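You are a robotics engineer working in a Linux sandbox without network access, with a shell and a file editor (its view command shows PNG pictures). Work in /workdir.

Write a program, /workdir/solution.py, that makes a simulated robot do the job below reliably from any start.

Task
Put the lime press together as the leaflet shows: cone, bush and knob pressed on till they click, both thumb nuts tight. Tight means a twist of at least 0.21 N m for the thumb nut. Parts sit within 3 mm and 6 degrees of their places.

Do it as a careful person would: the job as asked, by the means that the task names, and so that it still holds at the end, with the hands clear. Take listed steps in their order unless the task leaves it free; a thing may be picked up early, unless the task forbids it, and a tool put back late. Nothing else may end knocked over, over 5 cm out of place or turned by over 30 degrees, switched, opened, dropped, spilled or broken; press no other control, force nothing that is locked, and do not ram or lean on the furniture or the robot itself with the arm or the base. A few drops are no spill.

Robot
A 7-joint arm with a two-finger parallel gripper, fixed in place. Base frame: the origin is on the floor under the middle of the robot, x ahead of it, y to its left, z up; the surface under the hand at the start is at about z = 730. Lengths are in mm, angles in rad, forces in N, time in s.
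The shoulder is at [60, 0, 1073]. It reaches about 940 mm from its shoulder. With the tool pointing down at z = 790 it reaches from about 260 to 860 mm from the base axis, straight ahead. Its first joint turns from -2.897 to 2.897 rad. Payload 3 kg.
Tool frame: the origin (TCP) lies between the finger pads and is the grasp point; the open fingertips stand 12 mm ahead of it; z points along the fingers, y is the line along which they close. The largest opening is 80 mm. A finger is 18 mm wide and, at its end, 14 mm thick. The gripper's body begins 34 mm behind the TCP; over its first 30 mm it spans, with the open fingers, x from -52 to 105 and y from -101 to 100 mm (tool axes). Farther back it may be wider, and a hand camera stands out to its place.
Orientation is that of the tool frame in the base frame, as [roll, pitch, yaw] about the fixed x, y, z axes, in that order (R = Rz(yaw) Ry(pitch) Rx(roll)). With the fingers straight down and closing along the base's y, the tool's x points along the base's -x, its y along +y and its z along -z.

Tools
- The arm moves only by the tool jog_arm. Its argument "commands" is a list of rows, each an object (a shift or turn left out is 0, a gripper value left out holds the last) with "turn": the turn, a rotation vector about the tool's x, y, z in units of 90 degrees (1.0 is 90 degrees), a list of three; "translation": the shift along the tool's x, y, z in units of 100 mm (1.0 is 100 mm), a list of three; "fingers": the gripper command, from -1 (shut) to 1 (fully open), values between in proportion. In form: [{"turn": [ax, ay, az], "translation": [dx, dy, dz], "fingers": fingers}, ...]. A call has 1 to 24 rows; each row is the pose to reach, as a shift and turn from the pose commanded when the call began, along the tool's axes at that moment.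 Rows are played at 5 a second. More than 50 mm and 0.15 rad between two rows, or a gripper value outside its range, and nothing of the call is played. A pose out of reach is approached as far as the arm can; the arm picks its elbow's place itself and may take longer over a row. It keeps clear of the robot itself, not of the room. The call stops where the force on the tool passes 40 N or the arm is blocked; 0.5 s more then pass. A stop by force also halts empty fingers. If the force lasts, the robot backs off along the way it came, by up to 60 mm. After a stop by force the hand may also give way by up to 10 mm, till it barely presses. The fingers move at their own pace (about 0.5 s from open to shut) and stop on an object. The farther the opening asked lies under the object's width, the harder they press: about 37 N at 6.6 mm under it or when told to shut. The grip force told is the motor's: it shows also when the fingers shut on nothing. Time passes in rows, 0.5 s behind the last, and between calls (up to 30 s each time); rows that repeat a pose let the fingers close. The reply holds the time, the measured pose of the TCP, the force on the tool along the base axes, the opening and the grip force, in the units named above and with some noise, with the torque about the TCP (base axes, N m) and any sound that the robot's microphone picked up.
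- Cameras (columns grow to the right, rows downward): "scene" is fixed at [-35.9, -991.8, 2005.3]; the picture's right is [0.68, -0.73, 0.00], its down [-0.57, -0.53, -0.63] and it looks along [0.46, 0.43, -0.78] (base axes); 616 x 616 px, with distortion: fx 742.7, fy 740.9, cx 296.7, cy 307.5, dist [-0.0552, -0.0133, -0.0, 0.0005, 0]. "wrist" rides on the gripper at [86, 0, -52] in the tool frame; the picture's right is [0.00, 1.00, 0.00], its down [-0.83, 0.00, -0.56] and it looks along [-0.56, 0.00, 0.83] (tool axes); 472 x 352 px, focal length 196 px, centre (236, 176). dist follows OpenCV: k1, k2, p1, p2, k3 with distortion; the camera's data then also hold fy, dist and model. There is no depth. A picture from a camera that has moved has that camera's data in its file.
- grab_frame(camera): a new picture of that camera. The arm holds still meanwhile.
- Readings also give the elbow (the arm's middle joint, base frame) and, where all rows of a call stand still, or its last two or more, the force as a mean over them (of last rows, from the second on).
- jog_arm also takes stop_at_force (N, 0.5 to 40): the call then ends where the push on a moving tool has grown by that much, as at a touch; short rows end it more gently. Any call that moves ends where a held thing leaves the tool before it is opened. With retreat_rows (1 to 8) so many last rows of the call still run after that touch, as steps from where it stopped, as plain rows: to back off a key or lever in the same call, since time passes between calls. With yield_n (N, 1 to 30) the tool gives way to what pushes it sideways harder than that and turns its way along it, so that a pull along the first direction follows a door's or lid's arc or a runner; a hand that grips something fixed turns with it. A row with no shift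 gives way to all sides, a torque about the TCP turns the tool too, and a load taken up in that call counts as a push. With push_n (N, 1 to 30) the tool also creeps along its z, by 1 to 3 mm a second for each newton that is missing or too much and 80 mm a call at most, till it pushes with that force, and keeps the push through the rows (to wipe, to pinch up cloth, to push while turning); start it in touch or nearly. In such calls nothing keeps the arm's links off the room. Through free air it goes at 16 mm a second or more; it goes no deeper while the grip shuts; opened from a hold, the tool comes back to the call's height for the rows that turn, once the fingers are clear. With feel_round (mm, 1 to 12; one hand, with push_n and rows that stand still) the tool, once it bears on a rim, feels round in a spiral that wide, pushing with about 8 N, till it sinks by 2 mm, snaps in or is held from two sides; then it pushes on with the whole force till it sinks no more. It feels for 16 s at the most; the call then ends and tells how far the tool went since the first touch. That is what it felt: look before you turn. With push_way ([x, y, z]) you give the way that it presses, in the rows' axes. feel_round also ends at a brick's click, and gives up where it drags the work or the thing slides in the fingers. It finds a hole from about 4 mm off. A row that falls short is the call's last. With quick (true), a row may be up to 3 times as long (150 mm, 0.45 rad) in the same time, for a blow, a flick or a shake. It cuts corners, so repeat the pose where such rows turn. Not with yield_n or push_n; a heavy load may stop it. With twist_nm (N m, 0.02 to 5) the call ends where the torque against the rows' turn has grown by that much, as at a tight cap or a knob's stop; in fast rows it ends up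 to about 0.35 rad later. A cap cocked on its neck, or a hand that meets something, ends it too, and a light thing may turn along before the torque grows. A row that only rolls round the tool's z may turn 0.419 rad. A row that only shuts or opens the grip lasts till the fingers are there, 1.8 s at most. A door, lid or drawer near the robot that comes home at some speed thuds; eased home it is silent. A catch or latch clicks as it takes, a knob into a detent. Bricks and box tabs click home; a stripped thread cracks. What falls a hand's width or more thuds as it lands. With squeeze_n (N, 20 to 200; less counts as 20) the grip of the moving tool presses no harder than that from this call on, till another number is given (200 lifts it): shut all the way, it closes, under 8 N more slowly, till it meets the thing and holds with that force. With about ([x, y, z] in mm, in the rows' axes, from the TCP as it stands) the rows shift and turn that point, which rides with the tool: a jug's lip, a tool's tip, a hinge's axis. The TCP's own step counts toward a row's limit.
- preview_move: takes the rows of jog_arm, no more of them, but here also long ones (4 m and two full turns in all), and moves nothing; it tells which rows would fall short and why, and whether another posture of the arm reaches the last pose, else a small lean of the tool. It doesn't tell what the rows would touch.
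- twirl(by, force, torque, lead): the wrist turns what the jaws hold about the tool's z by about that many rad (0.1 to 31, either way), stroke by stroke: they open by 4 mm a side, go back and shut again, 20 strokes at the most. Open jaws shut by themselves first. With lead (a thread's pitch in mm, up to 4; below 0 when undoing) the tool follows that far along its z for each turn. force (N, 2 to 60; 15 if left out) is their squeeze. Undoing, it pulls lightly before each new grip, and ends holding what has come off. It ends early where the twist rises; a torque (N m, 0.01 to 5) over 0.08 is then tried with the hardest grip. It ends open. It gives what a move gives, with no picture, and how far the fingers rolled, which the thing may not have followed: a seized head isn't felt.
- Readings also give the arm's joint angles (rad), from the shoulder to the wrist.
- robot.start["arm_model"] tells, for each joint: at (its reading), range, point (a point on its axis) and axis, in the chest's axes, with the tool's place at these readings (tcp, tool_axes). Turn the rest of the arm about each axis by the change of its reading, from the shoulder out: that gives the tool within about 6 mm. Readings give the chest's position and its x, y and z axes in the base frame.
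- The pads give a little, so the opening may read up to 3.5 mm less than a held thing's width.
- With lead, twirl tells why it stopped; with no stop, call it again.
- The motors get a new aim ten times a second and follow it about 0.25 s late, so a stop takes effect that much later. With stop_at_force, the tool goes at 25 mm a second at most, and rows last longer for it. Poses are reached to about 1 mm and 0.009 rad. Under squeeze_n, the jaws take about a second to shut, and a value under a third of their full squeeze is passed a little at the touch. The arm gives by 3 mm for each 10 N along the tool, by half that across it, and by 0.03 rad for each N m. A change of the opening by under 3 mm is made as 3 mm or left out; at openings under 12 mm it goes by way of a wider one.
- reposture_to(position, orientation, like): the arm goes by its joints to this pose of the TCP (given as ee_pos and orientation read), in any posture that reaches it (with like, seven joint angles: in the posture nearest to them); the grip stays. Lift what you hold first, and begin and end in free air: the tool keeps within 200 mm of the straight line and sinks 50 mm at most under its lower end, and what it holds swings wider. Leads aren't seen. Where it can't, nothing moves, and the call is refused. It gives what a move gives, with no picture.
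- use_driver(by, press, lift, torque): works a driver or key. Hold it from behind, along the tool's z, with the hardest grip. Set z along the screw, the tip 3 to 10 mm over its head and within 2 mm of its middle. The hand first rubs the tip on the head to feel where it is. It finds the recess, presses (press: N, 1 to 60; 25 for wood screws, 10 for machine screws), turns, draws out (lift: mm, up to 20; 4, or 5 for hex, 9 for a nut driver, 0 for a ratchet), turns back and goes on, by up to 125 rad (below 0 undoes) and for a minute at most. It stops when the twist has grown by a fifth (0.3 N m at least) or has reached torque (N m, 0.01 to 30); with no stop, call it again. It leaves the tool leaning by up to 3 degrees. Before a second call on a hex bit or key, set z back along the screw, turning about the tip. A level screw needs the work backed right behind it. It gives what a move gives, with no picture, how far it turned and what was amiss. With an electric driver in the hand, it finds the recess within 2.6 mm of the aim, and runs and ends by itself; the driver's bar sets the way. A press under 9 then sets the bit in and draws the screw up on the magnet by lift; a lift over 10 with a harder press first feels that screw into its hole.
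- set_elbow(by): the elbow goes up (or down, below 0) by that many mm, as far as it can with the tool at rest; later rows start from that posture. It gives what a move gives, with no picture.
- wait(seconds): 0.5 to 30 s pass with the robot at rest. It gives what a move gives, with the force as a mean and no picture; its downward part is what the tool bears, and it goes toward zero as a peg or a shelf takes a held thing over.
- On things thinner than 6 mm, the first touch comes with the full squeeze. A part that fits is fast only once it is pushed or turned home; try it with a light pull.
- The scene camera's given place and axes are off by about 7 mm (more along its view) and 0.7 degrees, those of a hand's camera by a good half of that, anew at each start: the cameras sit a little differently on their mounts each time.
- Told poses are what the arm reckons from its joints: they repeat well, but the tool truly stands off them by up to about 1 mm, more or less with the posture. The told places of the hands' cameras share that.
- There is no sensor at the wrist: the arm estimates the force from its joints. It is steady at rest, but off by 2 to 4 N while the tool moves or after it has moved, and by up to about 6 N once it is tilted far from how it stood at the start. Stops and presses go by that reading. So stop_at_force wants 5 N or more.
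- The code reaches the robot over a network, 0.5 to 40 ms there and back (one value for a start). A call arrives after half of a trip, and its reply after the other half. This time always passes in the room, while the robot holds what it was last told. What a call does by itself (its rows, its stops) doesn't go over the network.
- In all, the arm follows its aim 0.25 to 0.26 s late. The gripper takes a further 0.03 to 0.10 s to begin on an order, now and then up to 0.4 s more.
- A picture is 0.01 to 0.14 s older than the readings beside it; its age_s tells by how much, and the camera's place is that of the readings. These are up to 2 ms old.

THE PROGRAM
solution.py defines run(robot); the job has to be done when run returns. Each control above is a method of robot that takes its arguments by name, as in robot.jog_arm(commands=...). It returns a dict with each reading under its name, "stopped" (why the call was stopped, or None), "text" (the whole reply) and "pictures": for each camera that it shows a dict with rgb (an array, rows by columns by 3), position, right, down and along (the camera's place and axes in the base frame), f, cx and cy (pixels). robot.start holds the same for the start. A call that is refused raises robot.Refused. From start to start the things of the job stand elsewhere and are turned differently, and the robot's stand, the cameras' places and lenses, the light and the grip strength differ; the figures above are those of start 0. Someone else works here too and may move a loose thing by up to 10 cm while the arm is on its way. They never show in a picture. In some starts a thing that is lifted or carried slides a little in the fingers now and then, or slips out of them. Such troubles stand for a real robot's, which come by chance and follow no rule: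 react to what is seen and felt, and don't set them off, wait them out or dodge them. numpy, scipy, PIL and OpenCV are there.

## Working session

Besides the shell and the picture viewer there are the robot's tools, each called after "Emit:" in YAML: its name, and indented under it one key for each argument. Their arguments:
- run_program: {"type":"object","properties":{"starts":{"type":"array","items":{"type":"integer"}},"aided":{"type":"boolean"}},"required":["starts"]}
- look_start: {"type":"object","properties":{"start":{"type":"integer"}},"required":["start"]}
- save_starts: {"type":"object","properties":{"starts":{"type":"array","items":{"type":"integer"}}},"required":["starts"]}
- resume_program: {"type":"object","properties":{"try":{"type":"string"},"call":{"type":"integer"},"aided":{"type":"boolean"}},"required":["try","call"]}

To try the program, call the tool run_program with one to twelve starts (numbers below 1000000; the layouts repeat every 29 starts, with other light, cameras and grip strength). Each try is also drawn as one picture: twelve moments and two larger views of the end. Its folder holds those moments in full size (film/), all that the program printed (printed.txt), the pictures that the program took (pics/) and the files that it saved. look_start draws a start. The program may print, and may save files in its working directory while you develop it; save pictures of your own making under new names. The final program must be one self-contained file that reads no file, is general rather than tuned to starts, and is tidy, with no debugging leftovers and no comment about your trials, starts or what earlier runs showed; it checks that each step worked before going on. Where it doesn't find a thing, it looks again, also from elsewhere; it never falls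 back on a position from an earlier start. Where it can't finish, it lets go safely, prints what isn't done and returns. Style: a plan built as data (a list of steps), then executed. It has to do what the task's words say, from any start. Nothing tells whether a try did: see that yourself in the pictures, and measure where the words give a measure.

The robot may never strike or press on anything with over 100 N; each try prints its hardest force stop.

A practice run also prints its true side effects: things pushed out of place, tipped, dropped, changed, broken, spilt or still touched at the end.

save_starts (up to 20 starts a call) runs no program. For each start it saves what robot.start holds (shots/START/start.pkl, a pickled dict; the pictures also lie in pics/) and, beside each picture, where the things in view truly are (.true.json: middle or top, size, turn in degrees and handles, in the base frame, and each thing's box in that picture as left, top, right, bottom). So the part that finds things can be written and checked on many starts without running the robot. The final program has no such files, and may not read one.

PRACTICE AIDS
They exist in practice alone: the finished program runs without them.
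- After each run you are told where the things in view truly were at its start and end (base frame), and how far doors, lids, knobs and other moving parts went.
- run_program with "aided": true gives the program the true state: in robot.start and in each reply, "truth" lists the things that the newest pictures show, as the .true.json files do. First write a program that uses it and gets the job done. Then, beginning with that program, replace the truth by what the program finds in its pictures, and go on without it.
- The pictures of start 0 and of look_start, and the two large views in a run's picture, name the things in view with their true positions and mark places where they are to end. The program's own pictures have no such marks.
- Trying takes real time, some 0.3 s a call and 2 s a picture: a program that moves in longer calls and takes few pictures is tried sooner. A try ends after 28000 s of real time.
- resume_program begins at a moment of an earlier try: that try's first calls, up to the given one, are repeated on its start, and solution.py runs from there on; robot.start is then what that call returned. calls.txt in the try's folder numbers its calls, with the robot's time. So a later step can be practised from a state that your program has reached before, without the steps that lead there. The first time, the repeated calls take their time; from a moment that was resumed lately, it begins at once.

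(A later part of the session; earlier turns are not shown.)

```bash
cd /workdir && wc -l dev/src/*.py && cat build.sh && cat dev/src/a_geom.py dev/src/b_shapes.py
```

```text
  183 dev/src/a_geom.py
  125 dev/src/b_shapes.py
  142 dev/src/c_arm.py
  144 dev/src/d_move.py
  277 dev/src/e_eye.py
  116 dev/src/f_find.py
  146 dev/src/g_scout.py
  225 dev/src/h_hands.py
  165 dev/src/i_fit.py
   71 dev/src/j_plan.py
 1594 total
#!/bin/sh
# ./build.sh [extra files]: development build;  ./build.sh final: tidy build
cd /workdir
if [ "$1" = final ]; then cat dev/src/*.py | grep -v '^ *note(' > solution.py
else cat dev/src/*.py dev/rec.py dev/dbg.py "$@" > solution.py; fi
python3 -c "import ast;ast.parse(open('solution.py').read())" && wc -l solution.py
"""Puts the lime press together in the leaflet's order.

The hand camera is calibrated on the stand. Parts are found by fitting their outlines to its
pictures, moves are checked against a model of the bench, and every step is checked by touch,
sound and sight. Lengths are in mm, angles in rad, forces in N.
"""
from copy import copy
from dataclasses import dataclass
from functools import cached_property
from itertools import product

import cv2
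import numpy as np
from numpy.linalg import inv, norm
from scipy import ndimage
from scipy.spatial.transform import Rotation

# ---------------------------------------------------------------- geometry

PI = np.pi
DEG = PI / 180
UP = np.array([0.0, 0.0, 1.0])


def frame(position=(0, 0, 0), turn=(0, 0, 0)):
    """A 4x4 pose from a position and a rotation vector."""
    pose = np.eye(4)
    pose[:3, :3] = cv2.Rodrigues(np.array(turn, float))[0]
    pose[:3, 3] = position
    return pose


def hand_frame(point, yaw, lean=0.0, roll=0.0):
    """The tool at a point, its camera looking towards yaw, its fingers leaning that way and to the side."""
    return frame(point, yaw * UP) @ frame(turn=(0, PI - lean, 0)) @ frame(turn=(roll, 0, 0))


def apply(pose, points):
    return np.asarray(points, float) @ pose[:3, :3].T + pose[:3, 3]


def shifted(pose, shift):
    return frame(shift) @ pose


def heading(vector):
    return np.arctan2(vector[1], vector[0])


def wrap(angle):
    return (angle + PI) % (2 * PI) - PI


def tilt_of(pose):
    return np.arccos(np.clip(pose[2, 2], -1, 1))


def ramp(value, low, high):
    return np.clip((value - low) / (high - low), 0, 1)


def spaced(start, end, step):
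    """Values from start to end, both included, at most step apart."""
    span = np.max(np.abs(np.subtract(end, start)))
    return np.linspace(start, end, int(np.ceil(span / step)) + 1)


def lattice(*axes):
    return np.stack(np.meshgrid(*axes, indexing="ij"), axis=-1).astype(float)


def ring(radius, z, x=0.0, y=0.0, count=48):
    angle = np.arange(count) * 2 * PI / count
    return np.c_[x + radius * np.cos(angle), y + radius * np.sin(angle), np.full(count, float(z))]


def lathe(*profile, x=0.0, y=0.0, count=48):
    """Points on a turned surface, from its (radius, z) profile."""
    rows = [row for a, b in zip(profile, profile[1:]) for row in spaced(a, b, 20)[:-1]]
    return np.vstack([ring(r, z, x, y, count) for r, z in rows + [profile[-1]]])


def block(x, y, z, far=None, step=10):
    """Points on a box; with far = (x, y) its section tapers to those spans at the second z."""
    near = np.array([x, y], float)
    far = near if far is None else np.array(far, float)
    counts = [len(spaced(*span, step)) for span in (x, y, z)]
    grid = np.array(list(product(*(np.linspace(0, 1, max(n, 2)) for n in counts))))
    grid = grid[((grid == 0) | (grid == 1)).any(1)]
    spans = near + grid[:, 2, None, None] * (far - near)
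    flat = spans[..., 0] + grid[:, :2] * (spans[..., 1] - spans[..., 0])
    return np.c_[flat, z[0] + grid[:, 2] * (z[1] - z[0])]


def corners(x, y, z):
    return np.array(list(product(x, y, z)), float)


def rounded_plate(half_x, half_y, radius, z):
    arc = ring(radius, z) + 1e-9
    return np.vstack([arc + (sx * (half_x - radius), sy * (half_y - radius), 0)
                      for sx, sy in product((-1, 1), repeat=2)])


FACETS = np.vstack([ring(np.cos(e), np.sin(e), count=16) for e in np.arange(-60, 61, 30) * DEG]
                   + [UP, -UP])


class Solid:
    """The convex hull of some points, in a paint; one can see as deep into it as it is hollow."""

    def __init__(self, points, paint="steel", hollow=0.0):
        self.points, self.paint, self.hollow = points, paint, hollow
        self.support = (points @ FACETS.T).max(0)
        self.low, self.high = points.min(0), points.max(0)

    def distance(self, points, reach):
        """Distances to the points, exact only below reach."""
        result = np.maximum(self.low - points, points - self.high).max(1)
        near = result < reach
        result[near] = (points[near] @ FACETS.T - self.support).max(1)
        return result

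    def entry(self, eye, rays):
        """Where each ray from the eye enters the solid, in ray lengths; inf for a miss."""
        result = np.full(len(rays), np.inf)
        middle = (self.low + self.high) / 2 - eye
        aimed = norm(np.cross(rays, middle), axis=1) < norm(self.high - self.low) / 2 * norm(rays, axis=1)
        if aimed.any():
            slope = rays[aimed] @ FACETS.T + 1e-12
            crossing = (self.support - FACETS @ eye) / slope
            enter = np.where(slope < 0, crossing, 0).max(1)
            leave = np.where(slope > 0, crossing, np.inf).min(1)
            result[aimed] = np.where(enter < leave, enter + self.hollow, np.inf)
        return result


@dataclass
class Rim:
    """A circular edge on a face that looks along the part's z (facing 1) or against it (-1)."""
    points: np.ndarray
    facing: int = 1
    paint: str = "hole"


class Shape:
    def __init__(self, *solids, rims=()):
        self.solids, self.rims, self.paint = solids, rims, solids[0].paint
        self.points = np.vstack([solid.points for solid in solids])
        self.middle = (self.points.min(0) + self.points.max(0)) / 2
        self.radius = norm(self.points - self.middle, axis=1).max()


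@dataclass(eq=False)
class Body:
    shape: Shape
    pose: np.ndarray

    @property
    def middle(self):
        return apply(self.pose, self.shape.middle)

    def distance(self, points, reach=100.0):
        local = apply(inv(self.pose), points)
        return np.min([solid.distance(local, reach) for solid in self.shape.solids], axis=0)

    def entry(self, eye, rays):
        eye, rays = apply(inv(self.pose), eye), rays @ self.pose[:3, :3]
        return np.min([solid.entry(eye, rays) for solid in self.shape.solids], axis=0)


def clearance(poses, bodies, points):
    """For each pose, the least distance from points given in its frame to any of the bodies."""
    placed = points @ poses[:, :3, :3].transpose(0, 2, 1) + poses[:, None, :3, 3]
    least, size = np.full(len(poses), 60.0), norm(points, axis=1).max()
    for body in bodies:
        near = body.distance(poses[:, :3, 3], 0) < size + 30
        if near.any():
            away = body.distance(placed[near].reshape(-1, 3), 30).reshape(near.sum(), -1)
            least[near] = np.minimum(least[near], away.min(1))
    return least


# ---------------------------------------------------------------- the kit, the bench and the hand

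BOARD_TOP, TABLE_TOP = 742.0, 730.0
POST_Y, POST_TOP, STUD_TOP = 68.0, 150.0, 175.0

STAND = Shape(
    Solid(np.vstack([rounded_plate(55, 85, 20, 0), rounded_plate(55, 85, 20, 14)]), "green"),
    *(Solid(lathe((7, 14), (7, POST_TOP), y=y)) for y in (-POST_Y, POST_Y)),
    *(Solid(lathe((4, POST_TOP), (4, STUD_TOP), y=y)) for y in (-POST_Y, POST_Y)))
STUD = Shape(Solid(lathe((4, POST_TOP), (4, STUD_TOP))))
CUP = Shape(Solid(lathe((28.2, 0), (29.2, 1), (29.2, 60))), rims=[Rim(ring(25.6, 60))])
SIEVE = Shape(Solid(lathe((24.8, 0), (24.8, 8)), "orange"), Solid(lathe((29, 8), (29, 24)), "orange", hollow=14))
CONE = Shape(Solid(lathe((18, 0), (18, 17), (15.1, 25), (9.9, 32), (0.5, 37.5)), "gold"))
PLUNGER = Shape(Solid(lathe((24.4, 0), (24.4, 39.4), (21, 42.7))), Solid(lathe((5, 42.7), (5, 125))))
BAR = Shape(Solid(block((-85, 85), (-16, 16), (0, 12)), "green"),
            rims=[Rim(ring(r, 12, x=x)) for r, x in ((4.3, -POST_Y), (8.8, 0), (4.3, POST_Y))])
BUSH = Shape(Solid(lathe((8.3, 0), (8.3, 10)), "gold"), Solid(lathe((14, 10), (14, 21)), "gold"),
             rims=[Rim(ring(5.4, 21)), Rim(ring(5.4, 0), -1)])
NUT = Shape(Solid(lathe((12, 0), (12, 6)), "dark"), Solid(lathe((14.8, 6), (14.8, 17)), "dark"),
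            rims=[Rim(ring(4.2, 17)), Rim(ring(4.2, 0), -1)])
KNOB = Shape(Solid(lathe((11.5, 0), (11.5, 9)), "red"),
             Solid(lathe((11.5, 9), (19, 13.7), (19, 26), (12.6, 31)), "red"), rims=[Rim(ring(5.2, 0), -1)])

# The bench, from the foot of the stand: x towards the back wall, y to the left.
BOARD_X, BOARD_Y = (-200, 160), (-430, 430)
GROUND = Shape(Solid(corners(BOARD_X, BOARD_Y, (-60, 0))),
               Solid(corners((-430, 200), (-900, 500), (-60, TABLE_TOP - BOARD_TOP))))
SURROUNDS = Shape(
    Solid(corners((149, 200), BOARD_Y, (-60, 14))),
    Solid(lathe((6, -60), (6, 18), x=-90, y=-260)),
    Solid(corners((174, 400), (-1200, 700), (-700, 1200))),
    Solid(corners((-1200, 400), (492, 700), (-700, 1200))),
    Solid(np.vstack([corners((-98, 200), (-880, -434), (-12,)), corners((56, 200), (-880, -434), (254,))])))


FINGERTIP = 12.0


def finger_solids(gap):
    """The fingers in the tool's frame, at an opening."""
    def across(side, inner, outer):
        return side * (gap / 2 + inner), side * (gap / 2 + outer)

    return [solid for s in (-1, 1) for solid in (
        Solid(block((-9, 9), across(s, 0, 14), (FINGERTIP, -9), step=7)),
        Solid(block((-9, 9), across(s, 5, 15), (-5, -36), far=((-11, 11), across(s, 1, 28)), step=8)))]


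def pads(gap):
    """The black pads of the fingers, as the camera sees them."""
    return Shape(*(Solid(corners((-7.9, 9.1), (s * (gap / 2 - 0.4), s * (gap / 2 + 9.2)), (-7, 8.3)), "dark")
                   for s in (-1, 1)))


PALM = Solid(block((-20, 20), (-100, 100), (-34, -100), far=((-32, 32), (-103, 103))))
HAND_POINTS = np.vstack([
    PALM.points,
    block((-52, -25), (-18, 18), (-54, -96)),
    block((74, 112), (-16, 16), (-44, -77)),
    block((72, 96), (-9, 9), (-70, -112), far=((28, 52), (-9, 9))),
    lathe((45, -100), (45, -160), count=24),
    block((-28, 28), (-105, -45), (-108, -152), step=15)])


@dataclass(frozen=True)
class Seat:
    """Where a part belongs. Heights are those of the part's foot above the stand's."""
    part: str
    onto: str               # what the part has to be lined up with
    entry: float            # the height at which it meets that
    height: float           # the height at which it ends
    proud: float = 0.0      # how far above that it rests till it is made fast
    y: float = 0.0          # its place across the stand
    peeks: tuple = (0,)     # sideways shifts from which the camera sees past it


@dataclass(eq=False)
class Part(Body):
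    """A part of the kit. Its pose is None while it isn't known."""
    name: str
    width: float            # between the fingers
    waist: float            # the height of that width above its foot
    hold: float             # the TCP's height above its foot in a straight grip
    round: bool = True
    seat: Seat = None
    fast: bool = False


class Bench:
    """What is known of the bench: where its fixed things, the stand and the parts are."""

    def __init__(self, parts):
        self.parts = parts
        self.ground, self.surrounds = Body(GROUND, None), Body(SURROUNDS, None)
        self.stand = Body(STAND, None)

    @property
    def site(self):
        return self.ground.pose

    def set_site(self, pose):
        self.ground.pose = self.surrounds.pose = self.stand.pose = pose

    @property
    def press(self):
        return [self.stand] + [part for part in self.parts if part.seat]

    def part_in(self, seat):
        return next((part for part in self.parts if part.seat is seat), None)

    def move_press(self, pose):
        change = pose @ inv(self.stand.pose)
        for body in self.press:
            body.pose = change @ body.pose

    def things(self, but=()):
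        return [body for body in (self.stand, *self.parts) if body.pose is not None and body not in but]

    def levels(self, point, doubt=25.0):
        """The heights at which something near the point may be standing."""
        x, y, _ = apply(inv(self.site), point)
        inside = min(x - BOARD_X[0], y - BOARD_Y[0], BOARD_Y[1] - y)
        return [BOARD_TOP] * bool(inside > -doubt) + [TABLE_TOP] * bool(inside < doubt)
```

```bash
cd /workdir && cat dev/src/c_arm.py dev/src/d_move.py
```

```text
# ---------------------------------------------------------------- the arm

class Trouble(Exception):
    """Something didn't go as planned; the step may be tried again."""


class Linkage:
    """The arm's kinematics. Every method works on a whole batch of postures."""

    def __init__(self, start):
        model = start["arm_model"]
        chest = np.eye(4)
        chest[:3, :3], chest[:3, 3] = np.transpose(start["chest axes"]), start["chest position"]
        self.home, self.range = np.array(model["at"]), np.array(model["range"])
        self.points = apply(chest, model["point"])
        axes = np.array(model["axis"]) @ chest[:3, :3].T
        self.axes = axes / norm(axes, axis=1, keepdims=True)
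        turn = Rotation.from_matrix(np.transpose(model["tool_axes"])).as_rotvec()
        self.tool = chest @ frame(model["tcp"], turn)
        self.twists = np.zeros((7, 4, 4))
        for twist, axis, point in zip(self.twists, self.axes, self.points):
            twist[:3, :3], twist[:3, 3] = np.cross(np.eye(3), axis), np.cross(point, axis)
        self.shoulder, elbow, wrist = self.points[[1, 3, 5]]
        side, motor = self.axes[5], apply(self.tool, (0, 0, -207))
        self.balls = (
            [(2, p, 85) for p in np.linspace(self.shoulder, elbow, 5)[2:]]
            + [(4, p, 80) for p in np.linspace(elbow, wrist, 8)[:4]]
            + [(4, p + 75 * side, 52) for p in np.linspace(wrist, wrist - 200 * self.axes[4], 6)]
            + [(4, wrist + d * side, 62) for d in (0, 40, 76)]
            + [(5, p, 54) for p in (motor, (motor + wrist) / 2, apply(self.tool, (0, 0, -245)))])

    def links(self, postures):
        """How each link has moved from its place at the start."""
        angles = (np.atleast_2d(postures) - self.home)[..., None, None]
        steps = np.eye(4) + np.sin(angles) * self.twists + (1 - np.cos(angles)) * (self.twists @ self.twists)
        for joint in range(1, 7):
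            steps[:, joint] = steps[:, joint - 1] @ steps[:, joint]
        return steps

    def reach(self, goals, seeds, rounds=14):
        """The postures nearest the seeds that put the tool at the goals, and which of them do."""
        postures = np.array(seeds, float)
        for _ in range(rounds):
            links = self.links(postures)
            tools = links[:, 6] @ self.tool
            turn = Rotation.from_matrix(goals[:, :3, :3] @ tools[:, :3, :3].transpose(0, 2, 1))
            error = np.c_[(goals - tools)[:, :3, 3] / 300, turn.as_rotvec()]
            axes = np.einsum("njab,jb->nja", links[..., :3, :3], self.axes)
            points = np.einsum("njab,jb->nja", links[..., :3, :3], self.points) + links[..., :3, 3]
            rates = np.concatenate([np.cross(axes, tools[:, None, :3, 3] - points) / 300, axes], axis=2)
            weights = np.linalg.solve(rates.transpose(0, 2, 1) @ rates + 1e-4 * np.eye(6), error[..., None])
            step = (rates @ weights)[..., 0]
            postures += step / np.maximum(1, np.abs(step).max(1, keepdims=True) / 0.4)
        room = np.minimum(postures - self.range[:, 0], self.range[:, 1] - postures)
        return postures, (norm(error, axis=1) < 1e-3) & (room.min(1) > 0.15) & (postures[:, 3] > 0.62)

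    def seeds(self, goals, swivel):
        """Postures with the elbow up, swung sideways by swivel, that suit the goals roughly."""
        wrists = goals[:, :3, 3] - 207 * goals[:, :3, 2] - self.shoulder
        azimuth = heading(wrists.T)
        roll = azimuth - heading(goals[:, :3, 1].T) + PI / 2
        middle = self.range[6].mean()
        return np.transpose(np.broadcast_arrays(
            azimuth - swivel, 0.4, swivel, 1.9, 0, 0.9, middle + wrap(roll - middle)))

    def track(self, posture, shift, step=12.0):
        """The postures along a straight shift of the tool, or None where it is out of reach."""
        tool = self.links(posture)[0, 6] @ self.tool
        goals = np.array([shifted(tool, part) for part in spaced(np.zeros(3), shift, step)])
        postures, reached = self.reach(goals, np.tile(posture, (len(goals), 1)), rounds=8)
        return postures if reached.all() else None

    def clearance(self, postures, bodies, hand_points):
        """For each posture, the least distance from the arm and hand to any of the bodies."""
        links = self.links(postures)
        least = clearance(links[:, 6] @ self.tool, bodies, hand_points)
        balls = np.stack([links[:, link, :3] @ np.append(p, 1) for link, p, _ in self.balls], axis=1)
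        radii = np.array([radius for _, _, radius in self.balls])
        for body in bodies:
            away = body.distance(balls.reshape(-1, 3), 120).reshape(len(links), -1) - radii
            least = np.minimum(least, away.min(1))
        return least


class Arm:
    """The robot's controls, in terms of poses in the base frame."""

    def __init__(self, robot):
        self.robot, self.state = robot, robot.start
        self.aim = self.pose

    @property
    def pose(self):
        turn = Rotation.from_euler("xyz", self.state["orientation"])
        return frame(self.state["ee_pos"], turn.as_rotvec())

    @property
    def posture(self):
        return np.array(self.state["joint angles"], float)

    @property
    def gap(self):
        return self.state["finger_gap"]

    def command(self, control, aim=None, **arguments):
        """Runs a control that is meant to end at aim; tells whether it ran to its end."""
        try:
            self.state = getattr(self.robot, control)(**arguments)
        except self.robot.Refused as refusal:
            raise Trouble(f"the robot refused {control}: {refusal}") from None
        finished = not self.state["stopped"]
        self.aim = aim if finished and aim is not None else self.pose
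        return finished

    def slide(self, goal, step=30.0, **options):
        """Moves the tool along a straight line; tells whether it got there."""
        change = inv(self.aim) @ goal
        shift, turn = change[:3, 3], Rotation.from_matrix(change[:3, :3]).as_rotvec()
        count = int(max(norm(shift) / step, norm(turn) / 0.1)) + 1
        if count > 24:
            halfway = self.aim @ frame(shift / 2, turn / 2)
            return self.slide(halfway, step, **options) and self.slide(goal, step, **options)
        rows = [{"translation": (part * shift / 100).tolist(), "turn": (part * turn / (PI / 2)).tolist()}
                for part in np.arange(1, count + 1) / count]
        return self.command("jog_arm", goal, commands=rows, **options)

    def swing(self, goal, posture):
        """Moves joint by joint to the goal; tells whether it got there."""
        angles = Rotation.from_matrix(goal[:3, :3]).as_euler("xyz")
        return self.command("reposture_to", goal, position=goal[:3, 3].tolist(),
                            orientation=angles.tolist(), like=posture.tolist())

    def set_gap(self, gap, **options):
        row = {"fingers": float(np.clip(gap / 40 - 1, -1, 1))}
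        self.command("jog_arm", self.aim, commands=[row], **options)

    def push_down(self, force):
        """Pushes with the force for a moment; tells whether something clicked home."""
        self.command("jog_arm", commands=[{}] * 8, push_n=force, push_way=(-self.pose[2, :3]).tolist())
        return any(sound in str(self.state.get("heard")) for sound in ("snap", "click"))


# ---------------------------------------------------------------- moving without touching

@dataclass(eq=False)
class Approach:
    """A tool pose, the hover pose that leads straight to it, and the arm's posture there."""
    goal: np.ndarray
    hover: np.ndarray
    posture: np.ndarray
    cost: float


class Mover:
    """Chooses and makes moves that keep the arm, the hand and its load clear of known bodies."""

    LEVERS = np.array([800, 800, 500, 550, 250, 250, 130])
    SWIVELS = (0, -0.45, 0.45, -0.9, 0.9)
    RISES = (30, 60, 90, 120, 160, 220, 300)

    def __init__(self, arm, bench):
        self.arm, self.bench, self.linkage = arm, bench, Linkage(arm.robot.start)
        self.load = self.grip = self.perch = None

    @property
    def ground(self):
        return [] if self.bench.site is None else [self.bench.ground]

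    def obstacles(self, but=()):
        return [] if self.bench.site is None else [self.bench.surrounds, *self.bench.things((self.load, *but))]

    def hand_points(self, gap, laden=True):
        points = [HAND_POINTS] + [solid.points for solid in finger_solids(gap)]
        if laden and self.load:
            points.append(apply(self.grip, self.load.shape.points))
        return np.vstack(points)

    def choose(self, goals, costs, gap, rises=0.0, close=(), least=3.0, onward=(0, 0, 0)):
        """The cheapest of the goals that can be approached from a rise above it, or None.

        The hand may come very near the ground and the close bodies, and its load may touch them.
        It must also be free to make the onward shift from the goal.
        """
        goals = np.array(goals)
        costs, rises = (np.broadcast_to(values, len(goals)) for values in (costs, rises))
        hand, laden = self.hand_points(gap, laden=False), self.hand_points(gap)
        checks = (self.obstacles(but=close), laden), (close, hand), (self.ground, hand)

        def penalty(measure, batch):
            room, near, above = (measure(batch, *check) for check in checks)
            fits = (room >= least) & (np.minimum(near, above) >= 0.8)
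            return np.where(fits, 1.2 * ramp(room, 18, 3) ** 2 + 0.5 * ramp(near, 12, 1) ** 2, np.inf)

        best = Approach(None, None, None, np.inf)
        for batch in np.array_split(np.argsort(costs), len(goals) // 32 + 1):
            if costs[batch[0]] > best.cost - 0.05:
                break
            batch = batch[costs[batch] + penalty(clearance, goals[batch]) < best.cost]
            if not len(batch):
                continue
            batch, swivels = (grid.ravel() for grid in np.meshgrid(batch, self.SWIVELS))
            postures, reached = self.linkage.reach(goals[batch], self.linkage.seeds(goals[batch], swivels))
            efforts = costs[batch] + 0.3 * np.abs(swivels) + 0.03 * norm(postures - self.arm.posture, axis=1)
            bounds = np.where(reached, efforts + penalty(self.linkage.clearance, postures), np.inf)
            for i in np.argsort(bounds):
                if bounds[i] >= best.cost - 0.05:
                    break
                goal, rise = goals[batch[i]], rises[batch[i]] * UP
                paths = [self.linkage.track(postures[i], shift) for shift in (rise, onward)]
                if all(path is not None for path in paths):
                    total = efforts[i] + penalty(self.linkage.clearance, np.vstack(paths)).max()
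                    if total < best.cost:
                        best = Approach(goal, shifted(goal, rise), paths[0][-1], total)
        return best if best.goal is not None else None

    def route(self, posture):
        """How far to rise before and sink after a swing to the posture, and where that ends; or None."""
        points, bodies = self.hand_points(self.arm.gap), self.ground + self.obstacles()

        def room(postures):
            return self.linkage.clearance(postures, bodies, points)

        def risen(start):
            ends = {0: start}
            for rise in self.RISES:
                path = self.linkage.track(start, rise * UP)
                if path is None or room(path).min() < min(3, room(start)[0] - 1.5):
                    break
                ends[rise] = path[-1]
            return ends

        ups, downs = risen(self.arm.posture), risen(posture)
        hemmed = min(room(list(ends.values())).max() for ends in (ups, downs))
        for margin in (16, 9, 4) if hemmed > 5 else (hemmed - 1.5,):
            for rise, sink in sorted(product(ups, downs), key=norm):
                count = int(np.abs(ups[rise] - downs[sink]) @ self.LEVERS / max(margin, 6)) + 2
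                if room(np.linspace(ups[rise], downs[sink], count)).min() >= margin:
                    return rise, sink, downs[sink]
        return None

    def travel(self, approach):
        """Goes to the approach's hover pose, by way of the perch if there is no nearer way."""
        route = self.route(approach.posture)
        if route is None and self.perch not in (None, approach):
            self.travel(self.perch)
            route = self.route(approach.posture)
        if route is None:
            raise Trouble("there is no free way for the arm")
        rise, sink, posture = route
        if rise:
            self.slide(shifted(self.arm.aim, rise * UP))
        self.swing(shifted(approach.hover, sink * UP), posture)
        if sink:
            self.slide(approach.hover)

    def swing(self, goal, posture):
        """Swings the joints to the posture, in two halves where the tool's way is much curved."""
        halfway = (self.arm.posture + posture) / 2
        middle = self.linkage.links(halfway)[0, 6] @ self.linkage.tool
        if norm((middle - (self.arm.pose + goal) / 2)[:3, 3]) > 120:
            self.swing(middle, halfway)
        self.check(self.arm.swing(goal, posture))

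    def slide(self, goal, step=30.0):
        if not np.allclose(goal, self.arm.aim):
            self.check(self.arm.slide(goal, step))

    def feel(self, goal, force=8.0):
        """Moves gently towards the goal; tells whether it got there without a touch."""
        if self.arm.slide(goal, 4.0, stop_at_force=force):
            return True
        self.check_load()
        return False

    def check(self, finished):
        self.check_load()
        if not finished:
            raise Trouble(f"a move ended early: {self.arm.state['stopped']}")

    def check_load(self):
        if self.load and (self.arm.gap < 4 or "left the tool" in (self.arm.state["stopped"] or "")):
            lost, self.load = self.load, None
            lost.pose = None
            raise Trouble(f"the {lost.name} slipped out of the fingers")
```

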